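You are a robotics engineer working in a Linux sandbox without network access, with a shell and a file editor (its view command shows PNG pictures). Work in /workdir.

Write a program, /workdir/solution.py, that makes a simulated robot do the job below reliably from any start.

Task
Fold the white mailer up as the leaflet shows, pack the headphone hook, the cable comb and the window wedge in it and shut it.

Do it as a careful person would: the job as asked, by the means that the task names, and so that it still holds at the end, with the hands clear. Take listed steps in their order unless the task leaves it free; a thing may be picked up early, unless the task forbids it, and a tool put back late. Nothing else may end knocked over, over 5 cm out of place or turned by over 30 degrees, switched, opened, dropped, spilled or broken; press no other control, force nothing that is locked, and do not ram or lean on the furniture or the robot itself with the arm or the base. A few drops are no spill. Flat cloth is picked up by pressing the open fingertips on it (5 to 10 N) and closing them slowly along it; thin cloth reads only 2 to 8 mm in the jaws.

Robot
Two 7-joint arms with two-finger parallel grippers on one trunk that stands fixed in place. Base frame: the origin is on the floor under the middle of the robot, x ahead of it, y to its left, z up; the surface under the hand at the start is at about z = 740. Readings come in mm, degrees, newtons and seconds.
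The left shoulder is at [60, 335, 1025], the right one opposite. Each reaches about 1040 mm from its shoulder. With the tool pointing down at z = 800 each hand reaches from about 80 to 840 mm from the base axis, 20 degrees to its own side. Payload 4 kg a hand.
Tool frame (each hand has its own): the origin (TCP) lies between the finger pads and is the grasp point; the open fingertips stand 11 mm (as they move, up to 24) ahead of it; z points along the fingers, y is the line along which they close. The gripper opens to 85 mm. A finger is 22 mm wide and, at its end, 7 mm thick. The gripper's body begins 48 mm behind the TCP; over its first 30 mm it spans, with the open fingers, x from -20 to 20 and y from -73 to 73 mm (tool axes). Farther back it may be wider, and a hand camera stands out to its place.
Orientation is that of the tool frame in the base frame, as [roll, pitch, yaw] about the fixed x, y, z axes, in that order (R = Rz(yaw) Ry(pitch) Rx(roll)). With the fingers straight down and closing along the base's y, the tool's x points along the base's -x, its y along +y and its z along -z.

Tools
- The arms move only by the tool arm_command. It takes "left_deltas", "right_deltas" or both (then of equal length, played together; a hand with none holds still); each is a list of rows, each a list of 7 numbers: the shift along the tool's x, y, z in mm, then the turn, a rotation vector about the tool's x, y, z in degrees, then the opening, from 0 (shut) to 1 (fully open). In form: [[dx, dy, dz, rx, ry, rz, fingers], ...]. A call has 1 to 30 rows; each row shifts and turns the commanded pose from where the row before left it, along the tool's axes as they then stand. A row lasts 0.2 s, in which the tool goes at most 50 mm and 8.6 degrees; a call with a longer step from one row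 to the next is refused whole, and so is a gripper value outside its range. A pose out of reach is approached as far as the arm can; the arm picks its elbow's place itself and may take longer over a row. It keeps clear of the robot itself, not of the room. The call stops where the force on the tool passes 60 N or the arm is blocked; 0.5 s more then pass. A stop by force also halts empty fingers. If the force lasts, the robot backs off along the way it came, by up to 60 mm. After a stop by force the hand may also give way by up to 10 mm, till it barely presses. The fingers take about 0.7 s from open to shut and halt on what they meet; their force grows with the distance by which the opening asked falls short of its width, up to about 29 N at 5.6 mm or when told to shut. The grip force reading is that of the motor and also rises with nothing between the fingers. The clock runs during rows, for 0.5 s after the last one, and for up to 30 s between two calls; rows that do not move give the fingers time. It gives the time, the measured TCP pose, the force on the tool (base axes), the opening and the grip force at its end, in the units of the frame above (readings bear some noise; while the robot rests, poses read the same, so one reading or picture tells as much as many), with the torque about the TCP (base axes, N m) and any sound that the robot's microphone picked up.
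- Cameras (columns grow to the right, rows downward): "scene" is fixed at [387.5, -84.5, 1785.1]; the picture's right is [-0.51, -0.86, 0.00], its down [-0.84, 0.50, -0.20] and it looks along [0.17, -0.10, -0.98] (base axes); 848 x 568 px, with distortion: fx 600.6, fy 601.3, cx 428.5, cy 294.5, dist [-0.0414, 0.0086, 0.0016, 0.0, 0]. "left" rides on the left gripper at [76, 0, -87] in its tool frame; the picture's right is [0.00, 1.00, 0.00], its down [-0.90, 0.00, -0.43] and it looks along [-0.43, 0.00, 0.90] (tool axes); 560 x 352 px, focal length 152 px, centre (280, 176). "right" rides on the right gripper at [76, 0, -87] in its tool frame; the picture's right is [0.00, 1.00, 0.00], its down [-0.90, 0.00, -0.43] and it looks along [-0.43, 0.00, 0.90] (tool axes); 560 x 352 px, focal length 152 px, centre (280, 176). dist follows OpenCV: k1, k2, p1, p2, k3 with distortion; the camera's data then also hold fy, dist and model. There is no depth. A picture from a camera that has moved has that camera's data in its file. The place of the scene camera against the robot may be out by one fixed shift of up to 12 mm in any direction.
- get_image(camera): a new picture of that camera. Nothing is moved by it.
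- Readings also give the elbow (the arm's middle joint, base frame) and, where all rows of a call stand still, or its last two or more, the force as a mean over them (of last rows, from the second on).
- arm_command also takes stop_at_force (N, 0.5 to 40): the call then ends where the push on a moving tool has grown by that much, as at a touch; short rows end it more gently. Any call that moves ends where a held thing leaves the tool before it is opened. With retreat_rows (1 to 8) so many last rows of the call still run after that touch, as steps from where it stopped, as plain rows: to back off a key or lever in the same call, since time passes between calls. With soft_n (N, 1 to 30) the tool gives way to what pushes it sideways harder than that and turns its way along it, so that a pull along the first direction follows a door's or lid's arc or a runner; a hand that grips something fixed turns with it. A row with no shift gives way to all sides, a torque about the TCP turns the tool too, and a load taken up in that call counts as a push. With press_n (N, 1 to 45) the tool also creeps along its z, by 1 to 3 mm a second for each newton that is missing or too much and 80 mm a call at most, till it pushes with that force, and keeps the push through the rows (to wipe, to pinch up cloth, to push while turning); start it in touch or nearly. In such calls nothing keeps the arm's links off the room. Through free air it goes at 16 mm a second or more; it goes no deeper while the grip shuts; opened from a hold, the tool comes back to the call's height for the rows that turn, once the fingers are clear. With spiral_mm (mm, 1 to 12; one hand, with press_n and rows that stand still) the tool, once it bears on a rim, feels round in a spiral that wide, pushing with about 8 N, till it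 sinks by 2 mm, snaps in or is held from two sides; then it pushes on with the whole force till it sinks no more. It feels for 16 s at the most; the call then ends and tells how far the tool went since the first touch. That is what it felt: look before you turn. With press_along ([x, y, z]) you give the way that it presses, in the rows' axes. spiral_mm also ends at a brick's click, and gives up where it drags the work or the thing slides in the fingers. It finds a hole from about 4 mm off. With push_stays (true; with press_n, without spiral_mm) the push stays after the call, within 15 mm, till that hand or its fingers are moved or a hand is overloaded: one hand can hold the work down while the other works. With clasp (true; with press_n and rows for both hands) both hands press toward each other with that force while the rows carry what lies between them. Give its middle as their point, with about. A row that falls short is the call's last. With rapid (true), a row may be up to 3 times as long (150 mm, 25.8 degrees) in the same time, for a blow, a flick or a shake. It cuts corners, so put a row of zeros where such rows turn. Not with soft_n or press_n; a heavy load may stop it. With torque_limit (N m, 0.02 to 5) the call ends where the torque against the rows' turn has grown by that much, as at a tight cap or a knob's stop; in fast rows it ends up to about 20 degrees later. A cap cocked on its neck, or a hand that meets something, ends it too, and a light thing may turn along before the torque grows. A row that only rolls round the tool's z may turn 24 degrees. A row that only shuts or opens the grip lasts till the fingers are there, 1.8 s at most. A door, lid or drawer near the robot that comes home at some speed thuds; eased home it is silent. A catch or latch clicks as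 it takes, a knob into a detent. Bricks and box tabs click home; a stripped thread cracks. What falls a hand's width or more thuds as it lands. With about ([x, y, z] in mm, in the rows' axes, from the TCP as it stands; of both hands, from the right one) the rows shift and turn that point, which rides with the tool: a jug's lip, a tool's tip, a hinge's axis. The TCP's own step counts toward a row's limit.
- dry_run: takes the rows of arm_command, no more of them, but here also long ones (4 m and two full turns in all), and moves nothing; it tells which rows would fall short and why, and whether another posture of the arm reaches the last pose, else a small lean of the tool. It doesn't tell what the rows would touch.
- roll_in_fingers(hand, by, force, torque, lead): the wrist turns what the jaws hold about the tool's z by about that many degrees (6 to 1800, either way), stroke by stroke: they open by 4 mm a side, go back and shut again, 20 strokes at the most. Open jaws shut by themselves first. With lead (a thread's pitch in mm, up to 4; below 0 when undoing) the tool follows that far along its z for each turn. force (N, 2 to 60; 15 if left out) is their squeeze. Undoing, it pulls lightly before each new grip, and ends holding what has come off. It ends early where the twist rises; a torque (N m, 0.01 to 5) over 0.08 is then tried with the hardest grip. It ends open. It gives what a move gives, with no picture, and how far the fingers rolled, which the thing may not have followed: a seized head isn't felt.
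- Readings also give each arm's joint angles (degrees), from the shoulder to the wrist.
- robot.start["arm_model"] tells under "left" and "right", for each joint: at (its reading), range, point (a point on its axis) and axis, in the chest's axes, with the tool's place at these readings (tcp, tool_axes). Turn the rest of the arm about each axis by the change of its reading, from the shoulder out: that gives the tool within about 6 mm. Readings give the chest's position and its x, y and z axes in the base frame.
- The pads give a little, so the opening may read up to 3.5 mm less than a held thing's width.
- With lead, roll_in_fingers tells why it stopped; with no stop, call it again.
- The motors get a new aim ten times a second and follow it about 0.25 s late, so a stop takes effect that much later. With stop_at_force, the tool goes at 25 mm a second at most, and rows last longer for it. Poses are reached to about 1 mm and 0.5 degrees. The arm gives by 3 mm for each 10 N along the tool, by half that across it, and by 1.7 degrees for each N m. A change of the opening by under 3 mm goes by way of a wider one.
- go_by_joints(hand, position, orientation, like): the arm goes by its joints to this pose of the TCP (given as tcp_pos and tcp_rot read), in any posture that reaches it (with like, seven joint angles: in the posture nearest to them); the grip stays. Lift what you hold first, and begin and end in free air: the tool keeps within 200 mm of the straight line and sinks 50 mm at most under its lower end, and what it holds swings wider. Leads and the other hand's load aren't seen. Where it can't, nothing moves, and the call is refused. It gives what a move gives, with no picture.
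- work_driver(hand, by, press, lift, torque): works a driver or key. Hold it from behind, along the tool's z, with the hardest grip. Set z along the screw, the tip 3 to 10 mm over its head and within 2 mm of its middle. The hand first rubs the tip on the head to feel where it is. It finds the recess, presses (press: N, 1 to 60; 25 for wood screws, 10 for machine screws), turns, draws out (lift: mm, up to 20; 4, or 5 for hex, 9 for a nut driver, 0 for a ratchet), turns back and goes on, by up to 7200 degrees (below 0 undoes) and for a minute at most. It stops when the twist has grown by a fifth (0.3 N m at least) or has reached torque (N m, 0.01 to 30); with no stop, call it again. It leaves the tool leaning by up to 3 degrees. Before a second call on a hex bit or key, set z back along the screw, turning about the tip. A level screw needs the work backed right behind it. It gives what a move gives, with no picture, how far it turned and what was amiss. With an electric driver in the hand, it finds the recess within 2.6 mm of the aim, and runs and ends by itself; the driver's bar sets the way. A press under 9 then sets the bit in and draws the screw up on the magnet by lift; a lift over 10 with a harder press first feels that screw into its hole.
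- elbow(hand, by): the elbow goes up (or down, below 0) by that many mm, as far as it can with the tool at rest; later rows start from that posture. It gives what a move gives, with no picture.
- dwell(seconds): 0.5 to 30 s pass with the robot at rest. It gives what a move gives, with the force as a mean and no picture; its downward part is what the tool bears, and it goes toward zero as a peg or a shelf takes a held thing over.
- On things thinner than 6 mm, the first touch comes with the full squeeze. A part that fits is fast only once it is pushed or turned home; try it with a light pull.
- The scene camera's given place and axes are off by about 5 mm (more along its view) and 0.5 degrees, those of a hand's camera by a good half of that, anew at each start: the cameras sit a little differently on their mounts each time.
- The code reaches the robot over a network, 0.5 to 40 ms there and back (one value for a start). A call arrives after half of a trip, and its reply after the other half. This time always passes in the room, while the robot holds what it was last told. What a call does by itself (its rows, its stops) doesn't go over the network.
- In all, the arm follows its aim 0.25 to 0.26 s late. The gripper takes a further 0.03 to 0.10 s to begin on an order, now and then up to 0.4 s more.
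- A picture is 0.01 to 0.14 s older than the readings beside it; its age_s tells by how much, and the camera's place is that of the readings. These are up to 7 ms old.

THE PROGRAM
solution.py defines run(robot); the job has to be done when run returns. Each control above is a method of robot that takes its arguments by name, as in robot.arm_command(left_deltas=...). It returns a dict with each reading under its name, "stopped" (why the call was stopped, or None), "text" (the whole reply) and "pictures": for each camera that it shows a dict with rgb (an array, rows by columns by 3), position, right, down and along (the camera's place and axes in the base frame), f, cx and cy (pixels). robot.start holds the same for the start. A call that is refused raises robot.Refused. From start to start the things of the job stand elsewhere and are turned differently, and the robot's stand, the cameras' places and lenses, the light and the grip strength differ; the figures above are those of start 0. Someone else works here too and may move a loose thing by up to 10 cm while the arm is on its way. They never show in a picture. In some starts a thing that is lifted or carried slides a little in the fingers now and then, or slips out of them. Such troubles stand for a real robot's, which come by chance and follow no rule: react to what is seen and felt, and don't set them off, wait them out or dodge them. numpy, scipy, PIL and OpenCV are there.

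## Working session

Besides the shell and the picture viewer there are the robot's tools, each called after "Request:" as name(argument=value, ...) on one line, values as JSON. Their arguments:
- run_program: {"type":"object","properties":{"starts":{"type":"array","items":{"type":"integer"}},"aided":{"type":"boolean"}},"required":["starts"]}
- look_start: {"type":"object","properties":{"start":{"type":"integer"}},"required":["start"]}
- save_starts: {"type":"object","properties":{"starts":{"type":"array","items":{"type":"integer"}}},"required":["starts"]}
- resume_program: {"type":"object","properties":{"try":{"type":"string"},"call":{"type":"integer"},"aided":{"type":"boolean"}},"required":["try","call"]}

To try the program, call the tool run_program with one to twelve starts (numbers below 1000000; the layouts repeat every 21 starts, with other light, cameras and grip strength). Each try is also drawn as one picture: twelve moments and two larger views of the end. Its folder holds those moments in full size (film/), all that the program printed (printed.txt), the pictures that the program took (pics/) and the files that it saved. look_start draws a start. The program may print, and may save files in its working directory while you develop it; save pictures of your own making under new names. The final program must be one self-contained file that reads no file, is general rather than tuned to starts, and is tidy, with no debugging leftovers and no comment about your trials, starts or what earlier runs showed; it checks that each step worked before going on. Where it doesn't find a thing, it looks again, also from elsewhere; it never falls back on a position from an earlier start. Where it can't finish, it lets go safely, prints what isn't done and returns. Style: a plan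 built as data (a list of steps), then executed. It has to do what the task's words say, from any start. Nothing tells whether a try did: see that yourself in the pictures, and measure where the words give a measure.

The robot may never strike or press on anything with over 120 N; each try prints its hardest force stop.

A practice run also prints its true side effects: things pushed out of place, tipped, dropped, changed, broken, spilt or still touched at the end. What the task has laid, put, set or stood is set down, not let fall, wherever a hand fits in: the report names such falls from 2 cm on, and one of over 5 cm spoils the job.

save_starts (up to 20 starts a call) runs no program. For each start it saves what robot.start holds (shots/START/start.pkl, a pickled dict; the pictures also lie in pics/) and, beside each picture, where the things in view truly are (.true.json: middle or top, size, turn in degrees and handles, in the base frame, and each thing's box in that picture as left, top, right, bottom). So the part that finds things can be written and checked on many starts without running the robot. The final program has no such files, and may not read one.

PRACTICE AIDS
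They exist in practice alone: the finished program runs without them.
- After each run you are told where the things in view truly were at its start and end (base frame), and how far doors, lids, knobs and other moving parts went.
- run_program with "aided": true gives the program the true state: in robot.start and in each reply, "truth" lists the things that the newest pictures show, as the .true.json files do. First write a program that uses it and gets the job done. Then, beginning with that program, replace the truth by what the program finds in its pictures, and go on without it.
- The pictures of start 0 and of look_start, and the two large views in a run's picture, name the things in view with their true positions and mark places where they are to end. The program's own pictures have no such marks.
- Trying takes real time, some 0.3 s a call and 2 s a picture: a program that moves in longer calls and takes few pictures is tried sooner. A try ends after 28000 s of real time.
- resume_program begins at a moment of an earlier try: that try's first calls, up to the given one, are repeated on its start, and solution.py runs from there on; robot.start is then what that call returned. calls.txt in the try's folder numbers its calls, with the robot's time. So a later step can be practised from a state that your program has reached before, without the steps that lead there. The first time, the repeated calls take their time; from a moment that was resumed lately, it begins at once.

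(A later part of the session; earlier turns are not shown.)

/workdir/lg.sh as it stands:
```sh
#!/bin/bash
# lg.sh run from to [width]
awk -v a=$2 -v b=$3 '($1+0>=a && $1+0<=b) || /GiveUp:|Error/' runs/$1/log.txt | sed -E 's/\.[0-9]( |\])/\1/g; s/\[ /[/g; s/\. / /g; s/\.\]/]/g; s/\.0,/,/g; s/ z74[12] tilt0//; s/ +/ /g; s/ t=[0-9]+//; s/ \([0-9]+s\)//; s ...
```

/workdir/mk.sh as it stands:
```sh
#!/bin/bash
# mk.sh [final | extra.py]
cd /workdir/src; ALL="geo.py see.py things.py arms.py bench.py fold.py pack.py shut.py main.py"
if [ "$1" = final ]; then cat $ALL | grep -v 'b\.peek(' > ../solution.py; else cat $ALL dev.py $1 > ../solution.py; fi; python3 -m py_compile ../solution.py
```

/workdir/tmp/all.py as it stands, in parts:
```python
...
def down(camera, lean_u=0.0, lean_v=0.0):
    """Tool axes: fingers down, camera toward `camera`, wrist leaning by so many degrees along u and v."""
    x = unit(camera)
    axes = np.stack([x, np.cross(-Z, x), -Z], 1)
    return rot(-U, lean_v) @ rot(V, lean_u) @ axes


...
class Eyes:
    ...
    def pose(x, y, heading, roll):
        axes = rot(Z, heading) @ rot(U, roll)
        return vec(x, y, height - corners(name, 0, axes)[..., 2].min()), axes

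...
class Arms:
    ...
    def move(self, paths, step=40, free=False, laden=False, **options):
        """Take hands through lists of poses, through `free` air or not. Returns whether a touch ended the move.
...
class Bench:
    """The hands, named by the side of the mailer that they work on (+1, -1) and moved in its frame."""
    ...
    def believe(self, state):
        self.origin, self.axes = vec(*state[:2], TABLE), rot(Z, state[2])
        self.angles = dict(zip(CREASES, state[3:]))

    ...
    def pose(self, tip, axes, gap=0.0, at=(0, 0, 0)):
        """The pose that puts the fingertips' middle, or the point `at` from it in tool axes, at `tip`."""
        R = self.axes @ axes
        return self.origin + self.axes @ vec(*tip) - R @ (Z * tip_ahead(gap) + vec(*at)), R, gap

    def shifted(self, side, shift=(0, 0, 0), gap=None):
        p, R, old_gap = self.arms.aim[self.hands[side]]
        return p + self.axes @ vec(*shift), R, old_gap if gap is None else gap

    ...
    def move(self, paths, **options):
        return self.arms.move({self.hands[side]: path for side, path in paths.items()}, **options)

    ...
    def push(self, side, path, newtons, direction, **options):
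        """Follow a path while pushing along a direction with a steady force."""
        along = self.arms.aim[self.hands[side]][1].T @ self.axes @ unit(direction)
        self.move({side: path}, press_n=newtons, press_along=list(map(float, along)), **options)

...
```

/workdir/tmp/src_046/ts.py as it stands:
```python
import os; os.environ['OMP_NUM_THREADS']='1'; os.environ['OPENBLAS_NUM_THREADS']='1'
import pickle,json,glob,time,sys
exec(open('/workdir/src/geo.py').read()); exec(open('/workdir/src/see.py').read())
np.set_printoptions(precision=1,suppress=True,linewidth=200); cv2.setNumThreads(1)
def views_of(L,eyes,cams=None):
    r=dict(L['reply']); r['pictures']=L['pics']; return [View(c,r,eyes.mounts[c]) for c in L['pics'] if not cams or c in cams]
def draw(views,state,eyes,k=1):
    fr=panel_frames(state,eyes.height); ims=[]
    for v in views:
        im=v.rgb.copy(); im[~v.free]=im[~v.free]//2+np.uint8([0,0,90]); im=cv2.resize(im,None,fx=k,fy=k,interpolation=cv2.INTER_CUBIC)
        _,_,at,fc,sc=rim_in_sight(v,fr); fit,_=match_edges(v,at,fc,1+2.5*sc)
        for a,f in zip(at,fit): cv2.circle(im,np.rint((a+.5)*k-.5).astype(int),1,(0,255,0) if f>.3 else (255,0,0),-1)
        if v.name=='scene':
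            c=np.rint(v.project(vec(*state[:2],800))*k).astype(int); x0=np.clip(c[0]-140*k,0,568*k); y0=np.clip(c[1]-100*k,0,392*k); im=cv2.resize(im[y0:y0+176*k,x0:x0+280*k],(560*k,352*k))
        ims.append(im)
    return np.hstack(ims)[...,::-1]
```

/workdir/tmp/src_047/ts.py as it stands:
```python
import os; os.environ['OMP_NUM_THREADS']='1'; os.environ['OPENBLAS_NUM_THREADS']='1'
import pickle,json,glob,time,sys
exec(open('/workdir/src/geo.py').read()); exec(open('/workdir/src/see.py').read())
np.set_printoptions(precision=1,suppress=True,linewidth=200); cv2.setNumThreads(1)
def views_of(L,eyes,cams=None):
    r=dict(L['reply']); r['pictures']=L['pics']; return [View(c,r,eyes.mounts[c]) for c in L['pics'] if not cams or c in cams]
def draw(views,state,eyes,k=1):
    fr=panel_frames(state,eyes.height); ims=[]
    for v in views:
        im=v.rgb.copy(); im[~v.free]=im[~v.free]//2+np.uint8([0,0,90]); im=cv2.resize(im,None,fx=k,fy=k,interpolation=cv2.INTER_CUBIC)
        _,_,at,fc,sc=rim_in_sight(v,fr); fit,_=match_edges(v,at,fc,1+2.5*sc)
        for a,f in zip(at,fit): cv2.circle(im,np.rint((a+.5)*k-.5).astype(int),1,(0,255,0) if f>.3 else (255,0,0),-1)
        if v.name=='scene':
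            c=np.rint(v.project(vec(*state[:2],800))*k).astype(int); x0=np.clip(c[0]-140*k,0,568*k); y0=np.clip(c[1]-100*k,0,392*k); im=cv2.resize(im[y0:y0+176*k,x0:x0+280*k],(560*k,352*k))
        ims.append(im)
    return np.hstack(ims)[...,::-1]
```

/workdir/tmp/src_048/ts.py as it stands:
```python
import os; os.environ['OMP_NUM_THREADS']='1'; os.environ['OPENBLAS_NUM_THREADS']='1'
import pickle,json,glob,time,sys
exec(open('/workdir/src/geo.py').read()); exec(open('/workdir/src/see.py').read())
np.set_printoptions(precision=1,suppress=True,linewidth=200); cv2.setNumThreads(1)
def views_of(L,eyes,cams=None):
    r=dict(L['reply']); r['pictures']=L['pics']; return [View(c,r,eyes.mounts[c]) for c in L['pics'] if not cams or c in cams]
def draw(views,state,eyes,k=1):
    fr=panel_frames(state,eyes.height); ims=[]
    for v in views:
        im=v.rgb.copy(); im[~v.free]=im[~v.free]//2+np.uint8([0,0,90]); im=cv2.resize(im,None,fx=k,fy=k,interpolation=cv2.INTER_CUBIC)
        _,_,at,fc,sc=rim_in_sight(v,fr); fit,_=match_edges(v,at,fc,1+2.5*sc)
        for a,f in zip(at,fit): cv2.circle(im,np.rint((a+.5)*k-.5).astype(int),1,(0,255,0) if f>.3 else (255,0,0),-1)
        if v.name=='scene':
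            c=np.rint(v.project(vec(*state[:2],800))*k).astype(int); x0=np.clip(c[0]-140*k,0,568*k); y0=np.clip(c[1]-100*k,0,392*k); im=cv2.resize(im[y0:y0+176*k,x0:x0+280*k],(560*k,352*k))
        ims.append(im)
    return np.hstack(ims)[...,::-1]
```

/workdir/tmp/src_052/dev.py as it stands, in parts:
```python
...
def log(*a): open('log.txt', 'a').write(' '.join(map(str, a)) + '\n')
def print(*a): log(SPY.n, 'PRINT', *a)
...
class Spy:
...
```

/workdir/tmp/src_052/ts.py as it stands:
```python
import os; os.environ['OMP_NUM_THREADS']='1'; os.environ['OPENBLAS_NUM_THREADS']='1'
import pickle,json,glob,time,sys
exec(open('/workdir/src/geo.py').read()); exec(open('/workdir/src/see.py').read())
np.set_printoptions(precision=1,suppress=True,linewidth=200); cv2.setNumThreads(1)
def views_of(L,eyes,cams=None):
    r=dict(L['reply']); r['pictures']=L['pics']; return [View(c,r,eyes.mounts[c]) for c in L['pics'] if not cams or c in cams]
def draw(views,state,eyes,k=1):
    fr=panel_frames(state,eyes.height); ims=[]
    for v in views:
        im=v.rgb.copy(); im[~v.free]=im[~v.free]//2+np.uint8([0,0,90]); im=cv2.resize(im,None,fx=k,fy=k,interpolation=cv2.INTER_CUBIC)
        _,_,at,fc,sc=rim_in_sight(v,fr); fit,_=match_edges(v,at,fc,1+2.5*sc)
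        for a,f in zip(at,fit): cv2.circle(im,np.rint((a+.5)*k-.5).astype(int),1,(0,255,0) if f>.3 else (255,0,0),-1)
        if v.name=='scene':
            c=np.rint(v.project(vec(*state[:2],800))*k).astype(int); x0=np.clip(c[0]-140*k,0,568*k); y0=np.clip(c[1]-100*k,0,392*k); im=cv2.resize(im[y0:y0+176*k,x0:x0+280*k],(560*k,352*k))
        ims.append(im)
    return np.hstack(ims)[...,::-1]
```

View /workdir/tmp/ends.png

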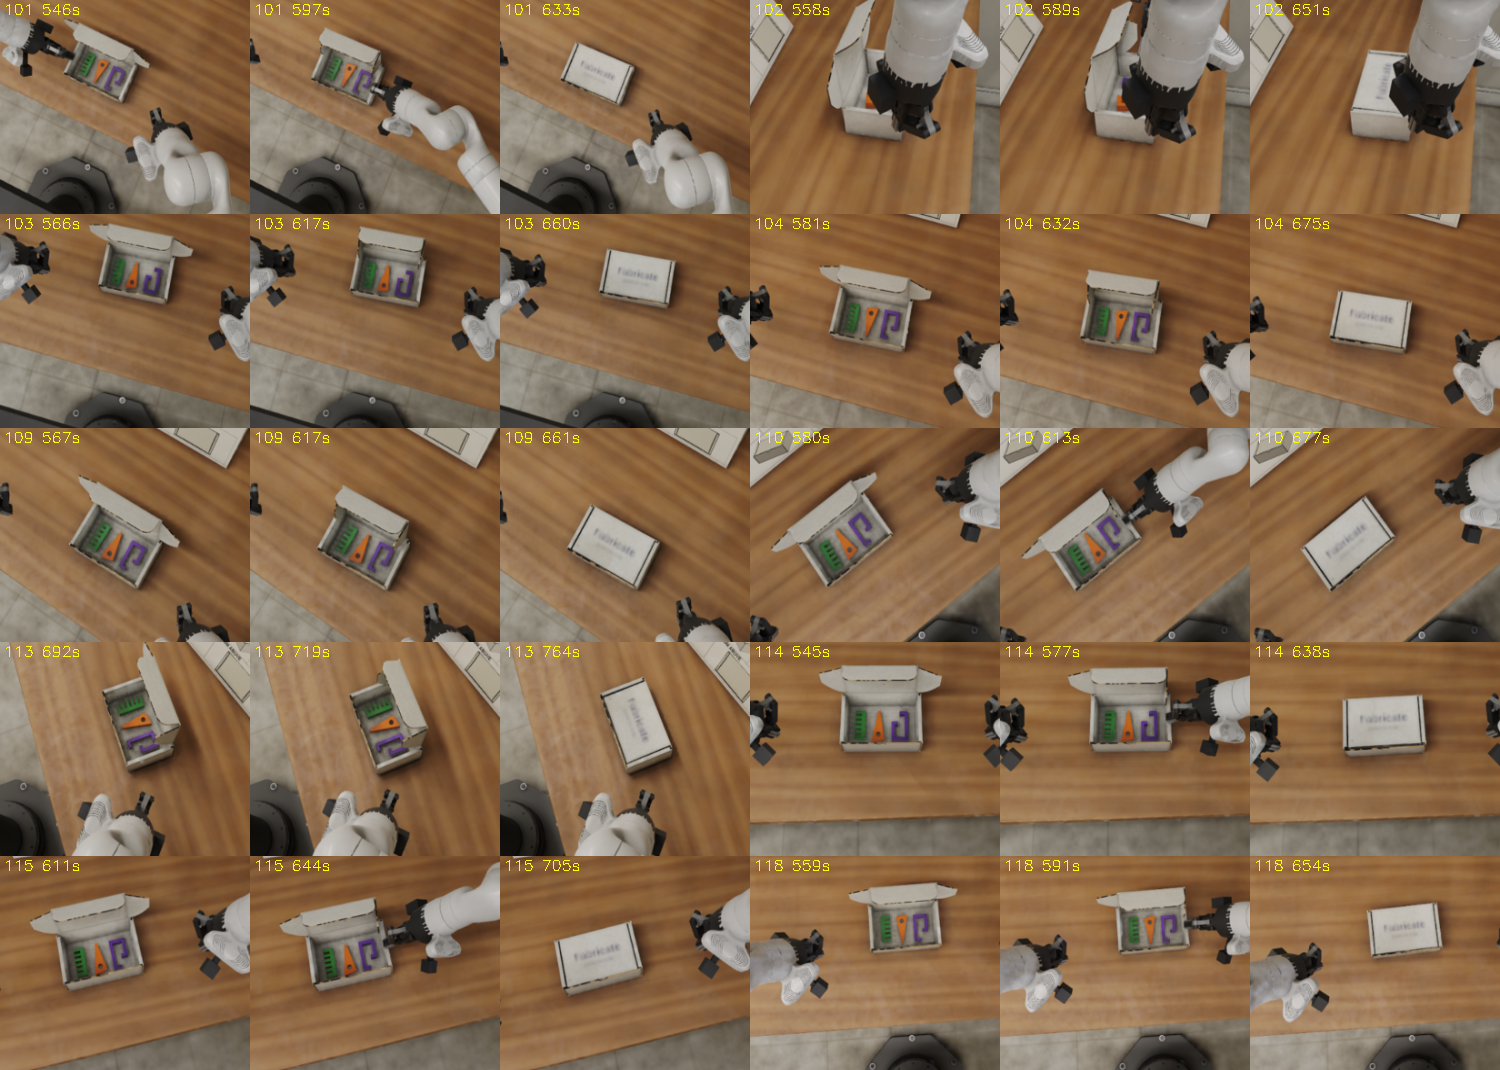

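```bash
cd /workdir; grep -E "LOOK|STEP|FIND" runs/053_start103/log.txt | sed -n '45,90p' | cut -c1-150; cat tmp/fit.py; ./lg.sh 053_start103 340 384 200
```

```text
254 LOOK raise_side B=73 oR=89 tR=7 iR=7 wR=11 oL=43 | [566.7  12.9 -90.2] q0.60  (895s)
263 LOOK leave_inner B=74 oR=48 tR=59 iR=26 wR=11 oL=43 | [566.2  12.2 -90.4] q0.63  (938s)
271 LOOK right_back_wall B=88 oR=48 tR=58 iR=25 wR=11 oL=43 | [566.3  12.1 -90.5] q0.63  (980s)
292 LOOK close_side B=88 oR=88 wR=11 oL=42 | [565.7  11.2 -90.8] q0.68  (1075s)
292 STEP roll the left wall in
299 LOOK hold_side B=86 wR=11 oL=42 | [590.9   9.8 -90.8] q0.67  (1091s)
305 LOOK raise_side B=87 wR=11 oL=90 tL=6 iL=7 | [590.7   9.  -90.6] q0.58  (1108s)
323 LOOK close_side B=88 wR=10 oL=89 | [590.7   9.1 -90.4] q0.65  (1239s)
323 STEP pack the headphone hook
326 FIND headphone hook [ 626.9 -391.9  748. ] 180 up1 
331 FIND headphone hook [ 626.6 -390.7  748. ] 180 up1 
345 LOOK pack B=88 wR=10 | [590.8   9.2 -90.5] q0.60  (1320s)
348 FIND headphone hook [589.9 -33.1 748. ] 179 up1 
348 STEP pack the cable comb
351 FIND cable comb [621.7 390.  748. ] 0 up1 
356 FIND cable comb [621.8 388.4 748. ] 180 up-1 
370 LOOK pack B=88 wR=10 | [590.8   9.2 -90.5] q0.57  (1400s)
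373 FIND cable comb [593.5  62.6 748. ] 180 up-1 
373 STEP pack the window wedge
376 FIND window wedge [ 691.  -510.7  748. ] 0 up1 
381 FIND window wedge [ 690.6 -509.1  748. ] 0 up1 
395 LOOK pack B=88 wR=10 | [590.7   9.2 -90.6] q0.51  (1450s)
398 FIND window wedge [595.1  16.8 748. ] -1 up1 
398 STEP fold the tuck flap
409 LOOK carry_out B=88 wR=10 | [591.9 -11.5 -88.5] q0.51  (1501s)
416 LOOK press_wall B=88 wR=10 | [591.9 -11.2 -88.5] q0.51  (1538s)
428 LOOK fold_tuck B=86 T=61 wR=10 | [586.9   0.3 -87.1] q0.51  (1672s)
428 STEP fold the right wing
435 LOOK press_wall B=86 T=60 wR=10 | [587.1   1.  -87.2] q0.49  (1699s)
444 LOOK fold_wing B=90 L=-3 T=60 wR=95 | [586.6  -0.8 -87.6] q0.46  (1782s)
444 STEP fold the left wing
451 LOOK press_wall B=90 L=-3 T=60 wR=95 | [586.4  -0.7 -87.6] q0.44  (1813s)
460 LOOK fold_wing B=87 T=60 wR=95 wL=94 | [579.6  -6.5 -85.8] q0.45  (1901s)
460 STEP shut the lid
467 LOOK press_wall B=86 T=60 wR=95 | [579.8  -6.5 -85.8] q0.42  (1924s)
482 LOOK shut_lid B=90 L=90 wR=95 | [575.2  -5.1 -85.5] q0.51  (2035s)
exec(open('/workdir/src/ts.py').read())
rows=[]
for a in sys.argv[1:]:
    r,n=a.split(':'); L=pickle.load(open(f'/workdir/runs/{r}/look{int(n):03d}.pkl','rb')); e=Eyes(740.)
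    e.mounts,s=L['fit'] if 'fit' in L and not os.path.exists(f'/workdir/runs/{r}/fit{int(n):03d}.pkl') else pickle.load(open(f'/workdir/runs/{r}/fit{int(n):03d}.pkl','rb'))
    vs=views_of(L,e)
    if 'T' in os.environ:
        m=L['truth']['white mailer']; s=e.refine(vs,np.r_[m['centre'][:2],m['yaw'],[L['angles'].get(k,0) for k in CREASES]],np.r_[.5,.5,.5,np.full(16,1.)],(3,2))
    im=draw(vs,s,e).copy(); cv2.putText(im,f"{a} {L['label']} {e.quality(vs,s):.2f}",(5,20),0,.6,(0,255,255),2); rows.append(im)
w=max(r.shape[1] for r in rows)
cv2.imwrite('/workdir/tmp/o.png',np.vstack([np.pad(r,((0,0),(0,w-r.shape[1]),(0,0))) for r in rows]))
340 set_down |+ [39 -7 19] e[0 -1 1] F[0 0 -0] g51
341 set_down |+ [-0 -26 119] e[-39 -20 100] F[0 0 0 ] g51
342 stand_back |+ [214 -74 170] e[229 -48 55 ] F[-0 0 0 ] g0 |- [-214 -75 170] e[0 -0 -0] F[-0 0 0] g0
345 LOOK pack B=88 wR=10 | [590 9 -90] q0.60
348 FIND headphone hook [589 -33 748 ] 179 up1 
348 STEP pack the cable comb
351 FIND cable comb [621 390 748 ] 0 up1 
354 take |- [-378 5 121] e[-157 81 -53] F[1 0 -0] g60
355 take |- [-379 16 55 ] e[0 9 -64] F[-0 -0 0 ] g60
356 FIND cable comb [621 388 748 ] 180 up-1 
358 take |- [-379 20 41] e[1 2 -13] F[-0 -0 -0] g60
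359 take |- [-379 27 12] e[0 5 -27] F[0 1 0 ] g60
360 take |- [-379 28 7] e[0 0 2] F[0 0 0] g26
361 carry |- [-380 27 30] e[-1 -0 25] F[-1 -0 0 ] g26
362 carry |- [-221 -26 37] e[158 -54 9] F[-0 -0 -0] g26
363 carry |- [-49 0 38] e[180 25 0] F[0 -0 0] g26
364 set_down |- [-49 0 15] e[-0 1 -20] F[0 0 0] g26 stopped in row 7 (
365 set_down |- [-50 0 17] e[-1 -0 1] F[1 -0 0] g37
366 set_down |- [-7 -19 116] e[42 -20 99] F[0 0 -1 ] g37
367 stand_back |+ [216 -75 170] e[1 -0 0 ] F[-0 -1 -0] g0 |- [-218 -75 172] e[-225 -55 58] F[-0 0 -0] g0
370 LOOK pack B=88 wR=10 | [590 9 -90] q0.57
373 FIND cable comb [593 62 748 ] 180 up-1 
373 STEP pack the window wedge
376 FIND window wedge [691 -510 748 ] 0 up1 
379 take |+ [521 76 123] e[299 152 -51] F[-0 -0 -0] g61
380 take |+ [520 85 56] e[0 10 -63] F[-0 -0 -0] g61
381 FIND window wedge [690 -509 748 ] 0 up1 
383 take |+ [519 88 42] e[-0 2 -12] F[0 -0 0] g61
384 take |+ [516 93 9] e[-1 5 -31] F[0 0 0] g61
```

```bash
cd /workdir; for d in runs/048_* runs/049_* runs/052_* runs/053_*; do echo -n "${d#runs/} "; grep -E "LOOK right_back_wall" $d/log.txt | head -1 | grep -oE "B=[0-9/]+" | tr '\n' ' '; grep -E "latch_side" $d/log.txt | grep -E "\|\+" | sed -n '5,12p' | grep -E "F\[" | sed -E 's/.*\|\+ (\[[^]]*\]).*F(\[[^]]*\]).*g([0-9]+)(.*)/\1F\2\4/' | sed 's/heard: //; s/  */ /g; s/ \]/]/g' | awk '{printf "%s; ", $0}' | cut -c1-210; echo; done | grep -v '^$'
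```

```text
048_start10 B=88 [90.2 41.3 14.]F[ 0. -0.2 4.]; [90.5 42. 11.7]F[ 1.5 -6.3 24.6] click, click; [89.8 42.1 10.7]F[ 3.6 -8.4 35.3]; [88.1 41.4 10.7]F[ 3.9 -8.8 33.6]; [93. 33. 23.5]F[0.5 1. 0.6]; 
048_start13 B=84 [90.7 41.7 14.2]F[-1.5 -1.4 5.5]; [90.5 41.9 14.]F[ 2.1 -5.6 23.9]; [90.2 42.3 13.4]F[ 3. -7.2 34.7]; [90. 42.5 12.9]F[ 3.7 -8.5 39.8]; [89.9 42.8 11.9]F[ 5.6 -11.2 44.7] click, click; [87.7 41.7 10.9]F[ 2.3 -1
048_start17 B=84 [91. 42.3 14.3]F[0.3 0.7 5.1]; [91. 42.8 13.7]F[ 3.2 -5.4 23.8]; [90.7 43. 12.7]F[ 4.4 -7.9 34.6]; [90.5 43.3 11.8]F[ 4.3 -8.3 39.7] click, click; [88. 42.4 10.6]F[ 3.1 -8.2 39.]; [92. 32.3 19.7]F[ 0.1 -0.1 -0.
048_start4 B=88 [91. 41.4 13.8]F[-0.2 -1.4 4.4]; [90.9 41.7 13.4]F[ 2.8 -6.2 22.3]; [90.8 42. 11.3]F[ 3.9 -9.1 34.] click, click; [89. 41.7 10.8]F[ 2. -8. 31.3]; [92.6 31.8 23.3]F[ 0.3 -0.3 -1.1]; 
049_start21 B=88 [90.6 41.2 14.]F[ 0.2 -0.2 4.6]; [90.6 41.8 12.2]F[ 1.3 -5.3 22.1]; [90.4 41.7 11.]F[ 4. -9.5 34.6] click, click; [88.1 41. 10.4]F[ 2.3 -8.9 32.9]; [93. 32. 21.6]F[-0.4 -0.4 -0.2]; 
049_start22 B=88 [90.8 43.3 14.3]F[-3.7 1.9 4.3]; [90.8 43.4 14.2]F[-0.5 -4.9 24.3]; [90.7 43.4 14.]F[ 1. -8.6 33.8]; [90.7 43.8 13.4]F[ 2.6 -11.9 41.7]; [90.7 43.8 11.7]F[ 2.7 -11.7 46.6] click, click; [89.1 42.6 10.3]F[ 0.4 -
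049_start23 B=88 [91.1 41.4 13.8]F[-1.2 -0.8 6.]; [91. 41.6 13.7]F[ 1.5 -6.8 23.7]; [91.1 42.1 11.4]F[ 4. -8. 34.7] click, click; [89.3 41.2 10.7]F[ 1.2 -7.5 34.2]; [92.6 33.5 22.4]F[ 0.4 0.2 -1.1]; 
049_start24 B=88 [91.4 40.9 14.]F[-0.5 -0.7 3.1]; [91.2 41.2 13.7]F[ 4. -6.6 24.2]; [91.4 41.6 11.7]F[ 4.3 -7.8 34.8] click, click; [89.3 40.8 10.9]F[ 1.3 -7.8 31.4]; [92.4 34.1 22.2]F[-0.5 0.5 0.3]; 
049_start27 B=88 [91.1 42.3 14.2]F[-2.9 -0.8 4.4]; [91. 42.4 14.]F[ 1.6 -7.1 23.6]; [91.1 42.8 13.]F[ 3.3 -8.4 34.4]; [90.9 42.8 11.]F[ 2.9 -10.3 40.8] click, click; [89.2 42. 10.3]F[ 2.6 -9.2 38.3]; [91.6 32.5 20.5]F[ 0.1 0. -
049_start29 B=88 [90.8 41.2 14.1]F[-0.8 0.9 4.4]; [90.6 41.3 14.]F[ 1.9 -6.4 23.4]; [90.6 41.6 13.7]F[ 4.7 -9.1 35.1]; [90.3 42. 12.5]F[ 5.8 -12.2 39.2]; [90.4 42.2 11.5]F[ 5. -12.5 44.7] click, click; [88.4 41.2 10.1]F[ 5. -10
052_start28 B=85 [91.1 40.5 13.9]F[-1.5 -0.3 4.4]; [90.9 40.7 13.7]F[ 3.4 -7.6 25.3]; [91.2 41.3 12.8]F[ 3.5 -10.6 33.7]; [90.5 41.6 11.7]F[ 4.8 -12. 39.7]; [90.3 41.8 11.3]F[ 4.7 -12.9 44.7] click, click; [88.4 41.1 11.1]F[ 4.
052_start32 B=87 [90.5 42.4 14.]F[-0.9 1.4 3.3]; [90.7 42.9 12.1]F[ 0.3 -5.7 22.6]; [90.7 43. 10.9]F[ 2.7 -8.2 34.4] click, click; [89.2 42.4 10.7]F[ 0. -8.5 33.5]; [92. 32.6 21.4]F[-0.1 0.3 -0.9]; 
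052_start33 B=89 [90.7 41.2 13.7]F[-0.2 -0.2 2.1]; [90.7 41.9 11.4]F[ 3. -7. 24.8] click, click; [90.6 42. 10.7]F[ 4.4 -8.8 34.4]; [88.7 41.3 10.5]F[ 3.3 -9.2 34.1]; [92.6 32.2 22.1]F[-0.2 -0.7 0.8]; 
052_start35 B=88 [91.3 41.1 14.]F[ 0.7 -0.7 6.1]; [91.2 41.3 13.8]F[ 4.4 -7.3 24.8]; [91.1 41.7 13.3]F[ 5. -10.1 34.]; [90.8 42. 11.4]F[ 7.3 -11.1 40.] click, click; [88.2 41.7 10.6]F[ 5.3 -10. 38.1]; [93.7 31.7 22.2]F[ 0.1 0.3
052_start36 B=88 [91.5 41.7 14.2]F[-0.1 -0.4 3.]; [91.3 41.8 14.]F[ 1.8 -6.1 23.9]; [91.4 42.1 13.5]F[ 4.6 -9.3 34.9]; [91. 42.4 11.8]F[ 5. -8.7 39.8] click, click; [89. 41.5 10.4]F[ 1.8 -11. 40.4]; [93.2 33.5 19.9]F[ 1. -0.1 -
052_start37 B=88 [90.5 41.2 13.7]F[-0.5 -0.6 4.]; [90.5 41.3 13.6]F[ 2.6 -6.1 23.6]; [90.4 41.8 12.1]F[ 3.6 -9.9 35.]; [89.9 42.2 11.1]F[ 5.6 -12. 41.1] click, click; [87.9 41.1 10.3]F[ 5. -10.7 37.4]; [94.9 31.3 20.7]F[-0.2 0.
053_start101 B=88 [90.3 41.7 13.9]F[-2.1 0.1 3.3]; [90.2 41.8 13.8]F[ 2.4 -7. 25.4]; [90.1 42. 13.4]F[ 4.9 -9.3 34.9]; [90.1 42.2 11.5]F[ 5.1 -10.4 42.] click, click; [87.8 41.4 10.4]F[ 3.3 -9.1 40.]; [94.6 32.2 20.5]F[-0.1 -0.7
053_start102 B=86 [90.8 42. 14.2]F[0.6 0.5 3.6]; [90.6 42.1 14.1]F[ 3.8 -6.2 22.8]; [90.3 42.4 13.8]F[ 5.6 -9.9 34.3]; [90.2 42.8 13.3]F[ 5.9 -10. 40.7]; [90.1 42.7 11.6]F[ 6.1 -11.5 45.] click, click; [87.6 41.7 10.5]F[ 6.3 -11
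053_start103 B=88 [90.3 43.3 14.2]F[-0.5 -1. 4.]; [90.2 43.3 14.]F[ 3.4 -6.2 23.8]; [90.1 43.5 13.8]F[ 4.4 -9. 35.7]; [90.1 43.7 13.1]F[ 6. -11.4 40.6]; [89.9 44. 11.8]F[ 5.1 -11.8 44.3] click, click; [87.8 43. 10.5]F[ 4.7 -9.9 
053_start104 B=89 [90.2 42.3 14.4]F[-2. 1. 4.4]; [90.1 42.5 14.2]F[ 2.8 -6.5 23.4]; [90.2 42.6 13.6]F[ 4.6 -9. 35.4]; [90.1 42.9 11.9]F[ 5.1 -10.8 41.] click, click; [87.9 41.8 10.5]F[ 3.4 -10. 37.4]; [94.1 31.8 19.7]F[-0.9 0. -
053_start109 B=85 [91. 42.4 14.1]F[-0.7 0.4 4.5]; [90.9 42.7 13.9]F[ 1.3 -4.9 22.7]; [90.6 43. 12.9]F[ 3.7 -8.7 34.3]; [90.4 43.5 11.7]F[ 5.1 -10.7 40.5] click, click; [88.4 42.6 11.2]F[ 4. -8.3 40.1]; [93.7 31.2 21.2]F[-0.3 -0.
053_start110 B=88 [90.8 42.3 14.1]F[ 0.2 -1.5 3.5]; [90.6 42.5 13.7]F[ 1.9 -7. 23.1]; [90.7 42.4 11.8]F[ 3.9 -9.8 34.5] click, click; [88.7 41.6 10.3]F[ 3.7 -8.8 32.5]; [93.4 32.3 21.2]F[-0.5 -0.1 0.5]; 
053_start113 B=89 [90.8 42.2 13.9]F[-0.8 -0.7 6.5]; [90.8 42.4 13.7]F[ 1.7 -5.2 23.4]; [90.7 42.7 11.4]F[ 4.2 -8.6 34.9] click, click; [88.4 42.3 10.9]F[ 2.1 -6.3 33.]; [91.7 33.6 22.2]F[ 0.1 -0.6 0.1]; 
053_start114 B=89 [91.1 40.9 14.3]F[-0.9 -0.6 5.4]; [90.9 41. 12.7]F[ 1. -6.7 23.9]; [90.8 41.8 11.1]F[ 2.9 -8.1 36.] click, click; [88.9 40.4 10.3]F[ 2.2 -8.9 33.2]; [93.3 32.9 22.8]F[-0.4 -0.2 1.2]; 
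053_start115 B=89 [91. 41.6 14.1]F[-0.7 1.7 4.1]; [90.8 41.7 13.9]F[ 3.3 -5.7 21.6]; [90.9 42.2 13.6]F[ 5.8 -8.9 34.2]; [90.5 42.4 12.2]F[ 5.4 -10.1 40.]; [90.5 42.7 11.4]F[ 6.1 -12.7 44.7] click, click; [88.3 41.9 10.2]F[ 4.7 -
053_start118 B=89 [90.3 41.4 14.3]F[-1.5 0.2 2.1]; [90.3 41.5 14.2]F[ 1.9 -5.3 23.7]; [90.2 41.7 13.9]F[ 4.4 -8.8 35.5]; [90. 41.8 13.2]F[ 4.6 -10.3 41.]; [90.1 41.9 11.7]F[ 5.3 -11.1 44.4] click, click; [87.6 41.1 10.4]F[ 4. -1
```

```bash
cd /workdir; grep -E "latch_side|STEP r" runs/053_start118/log.txt | cut -c1-150; cat res.py; sed -n 1,3p runs/053_start118/calls.txt | cut -c1-200; cp -r src tmp/src_053
```

```text
215 STEP raise the left wall
238 STEP raise the right wall and roll it in
276 latch_side t=383 |+ [81.1 1.8 12.5] e[ -0.3 -0.5 -16.5] F[-1.4 -0.5 0.4] g29
277 latch_side t=384 |+ [86.7 1.8 11.6] e[ 5.2 -0.3 1.2] F[-2. 0.8 0.6] g15
278 latch_side t=385 |+ [89.5 1. 11.8] e[ 2.9 -1. 0.9] F[-3.8 0.3 0.6] g9
279 latch_side t=388 |+ [89.6 41.2 23.6] e[-0.6 28.4 8.1] F[-1.9 -2.3 1.4] g13
280 latch_side t=389 |+ [90.3 41.4 14.3] e[-0. 0.5 -7.6] F[-1.5 0.2 2.1] g9
281 latch_side t=392 |+ [90.3 41.5 14.2] e[-0. 0.4 2.2] F[ 1.9 -5.3 23.7] g9
282 latch_side t=394 |+ [90.2 41.7 13.9] e[1. 0.7 8.2] F[ 4.4 -8.8 35.5] g9
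283 latch_side t=396 |+ [90. 41.8 13.2] e[ 2.5 0.4 11.8] F[ 4.6 -10.3 41. ] g9
284 latch_side t=398 |+ [90.1 41.9 11.7] e[ 2.7 0.5 13.1] F[ 5.3 -11.1 44.4] g10 heard: click, click
285 latch_side t=399 |+ [87.6 41.1 10.4] e[ 1.1 0.3 14. ] F[ 4. -10.8 41.8] g30
286 latch_side t=400 |+ [93.7 32.4 19.5] e[ 6.9 -8.4 23.1] F[ 0.1 0.6 -0.2] g30
292 STEP roll the left wall in
309 latch_side t=434 |- [-81.6 3.1 13.5] e[ -0.3 1.1 -15.5] F[ 0.2 0.2 -0.2] g29 stopped in row 5 (left hand): the held thing left the tool; the comma
310 latch_side t=434 |- [-81.3 3.2 13.3] e[ 0.3 0. -0.2] F[0.5 0. 2.9] g29
311 latch_side t=435 |- [-86.8 3.6 14.1] e[-5.3 1.5 3.7] F[0.1 2.1 5.2] g17
312 latch_side t=436 |- [-90.8 2.9 14.2] e[-4.3 0.8 3.2] F[-0.4 1.7 3.5] g9
313 latch_side t=439 |- [-90.8 40.9 22.4] e[-0.5 28.2 6.9] F[-0.3 0.1 -0.8] g13
314 latch_side t=441 |- [-91.2 41. 18.8] e[-0.9 -0. -3.2] F[-1.7 -2.6 11.7] g10 heard: click, click
315 latch_side t=443 |- [-91.3 42. 18.7] e[-1. 0.8 6.6] F[-2.4 -4.7 23.7] g10
316 latch_side t=445 |- [-90.6 42.7 18.3] e[-0.7 1.5 8.1] F[-2.7 -9. 34.3] g10
317 latch_side t=446 |- [-90.1 39.2 11.4] e[-1.1 -2.5 4.9] F[-2.4 -8.2 22.8] g30
318 latch_side t=448 |- [-92.3 32. 21.4] e[-3.2 -9.8 14.9] F[-0.1 -0. 0.3] g30
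"""res.py RUN call [extra.py]: build solution.py to resume at that STEP"""
import sys,pickle,re,subprocess
r,n=sys.argv[1],int(sys.argv[2]); st,m,th=pickle.load(open(f'/workdir/runs/{r}/step{n:03d}.pkl','rb'))
title=[l.split(' STEP ')[1].strip() for l in open(f'/workdir/runs/{r}/log.txt') if l.startswith(f'{n} STEP')][-1]
open('/workdir/tmp/extra.py','w').write(f"\nRESUME=({n},[s[0] for s in PLAN].index({title!r}),{st.tolist()},{ {k:v.tolist() for k,v in m.items()} },{ {k:[a.tolist() for a in v] for k,v in th.items()} })\n"+(open(sys.argv[3]).read() if len(sys.argv)>3 else ''))
subprocess.run(['/workdir/mk.sh','/workdir/tmp/extra.py']); print(title)
1 0.0 s get_image
2 0.1 s get_image
3 0.1 s get_image
```

```bash
cd /workdir; ls runs/053_start118/look2[5-9]*; cat > tmp/mklatch.py <<'EOF'
import sys,pickle,glob,subprocess
r,n,body=sys.argv[1],int(sys.argv[2]),open(sys.argv[3]).read()
f=[x for x in sorted(glob.glob(f'/workdir/runs/{r}/look*.pkl')) if int(x[-7:-4])<=n][-1]
m,st=pickle.load(open(f,'rb'))['fit']
open('/workdir/tmp/extra.py','w').write(f"""
def run(robot):
    global SPY
    SPY = Spy(robot); b = SPY.b = Bench(SPY); SPY.n = {n}
    b.believe(np.array({st.tolist()})); b.eyes.mounts = {{k: np.array(v) for k, v in { {k:v.tolist() for k,v in m.items()} }.items()}}
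    try: trial(b)
    except Exception: log(SPY.n, 'Error', traceback.format_exc()[-900:])
"""+body)
subprocess.run(['/workdir/mk.sh','/workdir/tmp/extra.py']); print(f)
EOF
cat > tmp/vA.py <<'EOF'
def trial(b, s=1):
    def on_wall(v, z, gap, lean_u=0, lean_v=-6):
        return b.pose((s * 90.3, v, z), down(-V, s * lean_u, lean_v), gap)
    b.arms.aim['right'] = on_wall(41, 22, 13, 0, -33)
    b.move({s: [on_wall(41, 12, 13, 0, -33), on_wall(41, 12, 6, 0, -33)]}, step=5)
    for newtons in (24, 30, 35, 41, 45):
        b.push(s, [b.shifted(s)] * 8, newtons, -Z, push_stays=True)
        if b.arms.clicks >= 2: break
        b.move({s: [b.shifted(s, gap=12)] * 2})
        b.move({s: [b.shifted(s, gap=6)] * 2})
        if b.arms.clicks >= 2: break
EOF
python3 tmp/mklatch.py 053_start118 279 tmp/vA.py
```

```text
runs/053_start118/look254.pkl
runs/053_start118/look263.pkl
runs/053_start118/look271.pkl
runs/053_start118/look292.pkl
runs/053_start118/look299.pkl
/workdir/runs/053_start118/look271.pkl
```

Request:
resume_program(try="053_start118", call=279)

```text
start 118: the program ran to its end; ended at 398 s after 7 calls; force stops 0; side effects: od mailer front is still touched; od mailer right side is still touched; od mailer right roll is still touched; od mailer right inner is still touched; picture: runs/054_start118/film.png
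truly, at the start (base frame, mm): white mailer middle [495.0, 50.0, 741.0], turned -108.0 degrees; headphone hook middle [774.0, -231.0, 748.0], turned -90.0 degrees; white mailer inside top [498.0, 49.0, 743.0], turned -108.0 degrees; cable comb middle [756.0, 283.0, 748.0], turned -49.0 degrees; window wedge middle [570.0, -171.0, 748.0], turned -160.0 degrees; white mailer right inner wall middle [434.0, -134.0, 741.0], turned to 0.0 degrees (shut 90.0, open 0.0); white mailer right back ear middle [541.0, -86.0, 741.0], turned to 0.0 degrees (shut 90.0, open 0.0); white mailer right wall top middle [445.0, -102.0, 741.0], turned to 0.0 degrees (shut 90.0, open 0.0); white mailer right outer wall middle [456.0, -68.0, 741.0], turned to -0.0 degrees (shut 90.0, open 0.0); white mailer left wall top middle [544.0, 202.0, 741.0], turned to 0.0 degrees (shut 90.0, open 0.0); white mailer left outer wall middle [533.0, 169.0, 741.0], turned to -0.0 degrees (shut 90.0, open 0.0); white mailer left front ear middle [448.0, 187.0, 741.0], turned to -0.0 degrees (shut 90.0, open 0.0); white mailer left inner wall middle [555.0, 235.0, 741.0], turned to 0.0 degrees (shut 90.0, open 0.0); white mailer right lid wing middle [628.0, -104.0, 741.0], turned to 0.0 degrees (shut 90.0, open 0.0); white mailer left back ear middle [613.0, 133.0, 741.0], turned to 0.0 degrees (shut 90.0, open 0.0); white mailer right front ear middle [376.0, -32.0, 741.0], turned to -0.0 degrees (shut 90.0, open 0.0)
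truly, at the end (base frame, mm): white mailer middle [567.0, 14.0, 741.0], turned -92.0 degrees; headphone hook middle [670.0, -391.0, 748.0], turned -90.0 degrees; white mailer inside top [571.0, 14.0, 743.0], turned -92.0 degrees; cable comb middle [682.0, 390.0, 748.0], turned -179.0 degrees; window wedge middle [552.0, -437.0, 748.0], turned -170.0 degrees; white mailer right back ear middle [598.0, -77.0, 773.0], turned to 89.5 degrees (shut 90.0, open 0.0); white mailer right inner wall middle [565.0, -73.0, 773.0], turned to 88.6 degrees (shut 90.0, open 0.0); white mailer right outer wall middle [565.0, -80.0, 773.0], turned to 89.6 degrees (shut 90.0, open 0.0); white mailer right wall top middle [565.0, -76.0, 804.0], turned to 91.8 degrees (shut 90.0, open 0.0); white mailer left front ear middle [538.0, 104.0, 772.0], turned to 90.3 degrees (shut 90.0, open 0.0); white mailer front wall middle [510.0, 15.0, 773.0], turned to 89.6 degrees (shut 90.0, open 0.0); white mailer right front ear middle [533.0, -76.0, 772.0], turned to 89.5 degrees (shut 90.0, open 0.0); white mailer left outer wall middle [570.0, 130.0, 763.0], turned to 42.4 degrees (shut 90.0, open 0.0); white mailer back wall middle [625.0, 12.0, 773.0], turned to 86.8 degrees (shut 90.0, open 0.0); white mailer right lid wing middle [622.0, -93.0, 860.0], turned to 10.8 degrees (shut 90.0, open 0.0); white mailer left back ear middle [603.0, 104.0, 773.0], turned to 87.9 degrees (shut 90.0, open 0.0)
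truly, parts that move: white mailer right inner wall turns from 90 (shut) to 0 (open) degrees: 0 at the start, 0 to 121.4 on the way, 88.6 at the end; white mailer right back ear turns from 90 (shut) to 0 (open) degrees: 0 at the start, -36.3 to 153 on the way, 89.5 at the end; white mailer right wall top turns from 90 (shut) to 0 (open) degrees: 0 at the start, 0 to 91.8 on the way, 91.8 at the end; white mailer right outer wall turns from 90 (shut) to 0 (open) degrees: -0 at the start, -0 to 90.4 on the way, 89.6 at the end; white mailer left wall top turns from 90 (shut) to 0 (open) degrees: 0 at the start, -1.2 to 8.1 on the way, 1.2 at the end; white mailer left outer wall turns from 90 (shut) to 0 (open) degrees: -0 at the start, -0 to 90.4 on the way, 42.4 at the end; white mailer left front ear turns from 90 (shut) to 0 (open) degrees: -0 at the start, -5.1 to 161.6 on the way, 90.3 at the end; white mailer left inner wall turns from 90 (shut) to 0 (open) degrees: 0 at the start, 0 to 7.1 on the way, 1.2 at the end
```

```bash
cd /workdir; cut -c1-160 runs/054_start118/log.txt; ls -d runs/05[3-9]*|tail -3
```

```text
280 trial t=389 |+ [90.2 41.2 14.1] e[-0.1 0.3 -7.8] F[-0.7 0.3 2.1] g10
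281 trial t=392 |+ [90.2 41.3 13.9] e[-0.1 0.2 1.9] F[ 2. -5.4 23.2] g10
282 trial t=392 |+ [89.3 41.3 12.3] e[0.5 0.5 6.8] F[ 1.3 -5.4 20.8] g12
283 trial t=394 |+ [90.1 41.3 12.1] e[1.2 0.5 6.6] F[ 0.8 -4.2 23.6] g9
284 trial t=396 |+ [90.1 41.4 11.7] e[1.2 0.6 6.2] F[ 3.5 -5.7 31.3] g9
285 trial t=397 |+ [88.5 41.5 10.1] e[0.6 1.5 9.8] F[ 1. -5. 26.5] g12 heard: click, click
286 trial t=398 |+ [90.1 41.5 10.1] e[2. 1.6 9.8] F[ 3. -5.9 28. ] g9
runs/053_start115
runs/053_start118
runs/054_start118
```

```bash
cd /workdir; python3 - <<'EOF'
import glob,re,numpy as np
A=[]
for f in sorted(glob.glob('runs/04[89]_*/log.txt')+glob.glob('runs/05[23]_*/log.txt')):
    L=open(f).read().split('\n'); step=''
    for i,l in enumerate(L):
        if ' STEP ' in l: step=l.split(' STEP ')[1]
        if ' press_wall t=' in l and l.count('|')==2 and i+3<len(L) and 'press_wall t=' in L[i+3]:
            g=lambda l:[float(x) for x in re.search(r'\|[+-] \[([^]]*)\]',l).group(1).split()]
            a,b,c=g(L[i+1]),g(L[i+2]),g(L[i+3])
            e=re.search(r'err\[([^]]*)\]',L[i+4]) if 'LOOK' in L[i+4] else None
            A.append((step,abs(a[0]),abs(c[0]),c[2],np.sign(a[0])*-float(e.group(1).split()[1]) if e else np.nan,f))
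for st in sorted({a[0] for a in A}):
    X=np.array([a[1:5] for a in A if a[0]==st]); print(st,len(X)); 
    for k,n in enumerate(('approach u','final u','z','look err outward')): print('   ',n,np.round(np.nanpercentile(X[:,k],[0,10,50,90,100]),1))
EOF
grep -h -E "shut_lid t=|leave_wall t=" runs/053_start101/log.txt | tail -16 | cut -c1-150
```

```text
fold the left wing 26
    approach u [85.9 86.  86.4 87.4 87.9]
    final u [85.2 85.3 86.1 86.8 87.4]
    z [67.6 67.7 67.9 68.2 68.3]
    look err outward [-1.3 -1.1 -0.3  0.6  0.6]
fold the right wing 26
    approach u [85.8 86.1 86.8 88.1 88.4]
    final u [85.2 86.1 86.5 87.6 88.6]
    z [67.5 67.6 67.8 68.  68.1]
    look err outward [-0.7 -0.4  0.1  1.   1.5]
fold the tuck flap 29
    approach u [85.4 85.8 86.7 87.6 89.5]
    final u [84.9 85.5 86.6 87.3 88.7]
    z [29.6 67.5 67.7 67.9 68.2]
    look err outward [-0.5 -0.4  0.   0.7  1.1]
shut the lid 27
    approach u [85.2 86.  87.1 87.8 88.3]
    final u [84.5 85.3 86.4 87.2 87.6]
    z [67.6 67.8 67.9 68.2 68.4]
    look err outward [-0.7 -0.5  0.3  0.9  2. ]
398 leave_wall t=533 |- [-214.9 -78.1 166.1] e[-116.1 -74.3 112.3] F[ 0.3 -0.6 -0.5] g0
415 leave_wall t=564 |- [-212.8 -78.2 165.6] e[-113.6 -73.3 111.7] F[-0.8 1.9 0.9] g0
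431 leave_wall t=589 |+ [215.1 -77.8 165.6] e[117.3 -71.5 111.5] F[ 0.2 -0.3 -0.8] g0
442 shut_lid t=600 |- [-87.1 33.8 224.8] e[134.1 111.5 43.3] F[ 0.1 -0.4 -0.6] g84
443 shut_lid t=602 |- [-26.7 33.1 147.2] e[ 61. 1.1 -78.1] F[-1.3 -0.1 1.3] g84
444 shut_lid t=606 |- [-27.7 -59.7 125.5] e[ -0. -90.8 -20.5] F[1. 1.5 1.5] g85
445 shut_lid t=606 |- [-28.1 -44.4 124.2] e[-0.2 16.1 6.9] F[ 0.5 -0.3 1.3] g55
446 shut_lid t=610 |- [-27.4 -21.4 101.5] e[ 0.6 13.1 -23.5] F[ 0.5 -3.2 2.1] g41
447 shut_lid t=612 |- [-27.7 -26.9 80.5] e[ 0.2 -11.5 -25. ] F[ 1.4 -0.5 1.6] g43
448 leave_wall t=615 |+ [213.1 -78. 167.1] e[113.9 -74.1 113.4] F[-1.2 0.1 0.4] g0
449 shut_lid t=617 |- [-29.1 -40.8 86.2] e[-1.1 -2.2 5.9] F[-1. -0.2 3.1] g62
450 shut_lid t=619 |- [-27.8 -48.3 60.8] e[ 0.2 -3. -25.8] F[-0.1 -0.7 2.8] g62
451 shut_lid t=624 |+ [213. -78. 167.] e[-0.1 0. -0.1] F[-0.6 0.1 -0.1] g0 |- [-27.8 -48.3 60.8] e[ 0.2 0.6 -1.8] F[-0.6 1.2 3.8] g62
452 shut_lid t=627 |- [-217.3 -73.8 168.6] e[-195.6 -27.9 110.5] F[ 0.1 -0.1 -0.4] g0
453 shut_lid t=629 |+ [175.3 51.4 36.3] e[ -25.6 133.3 -138.2] F[-0.3 0.5 0.6] g0 |- [-176.8 49.7 33.5] e[ 26.6 128.5 -143.6] F[ 0. 0.7 -0.2] g0
```

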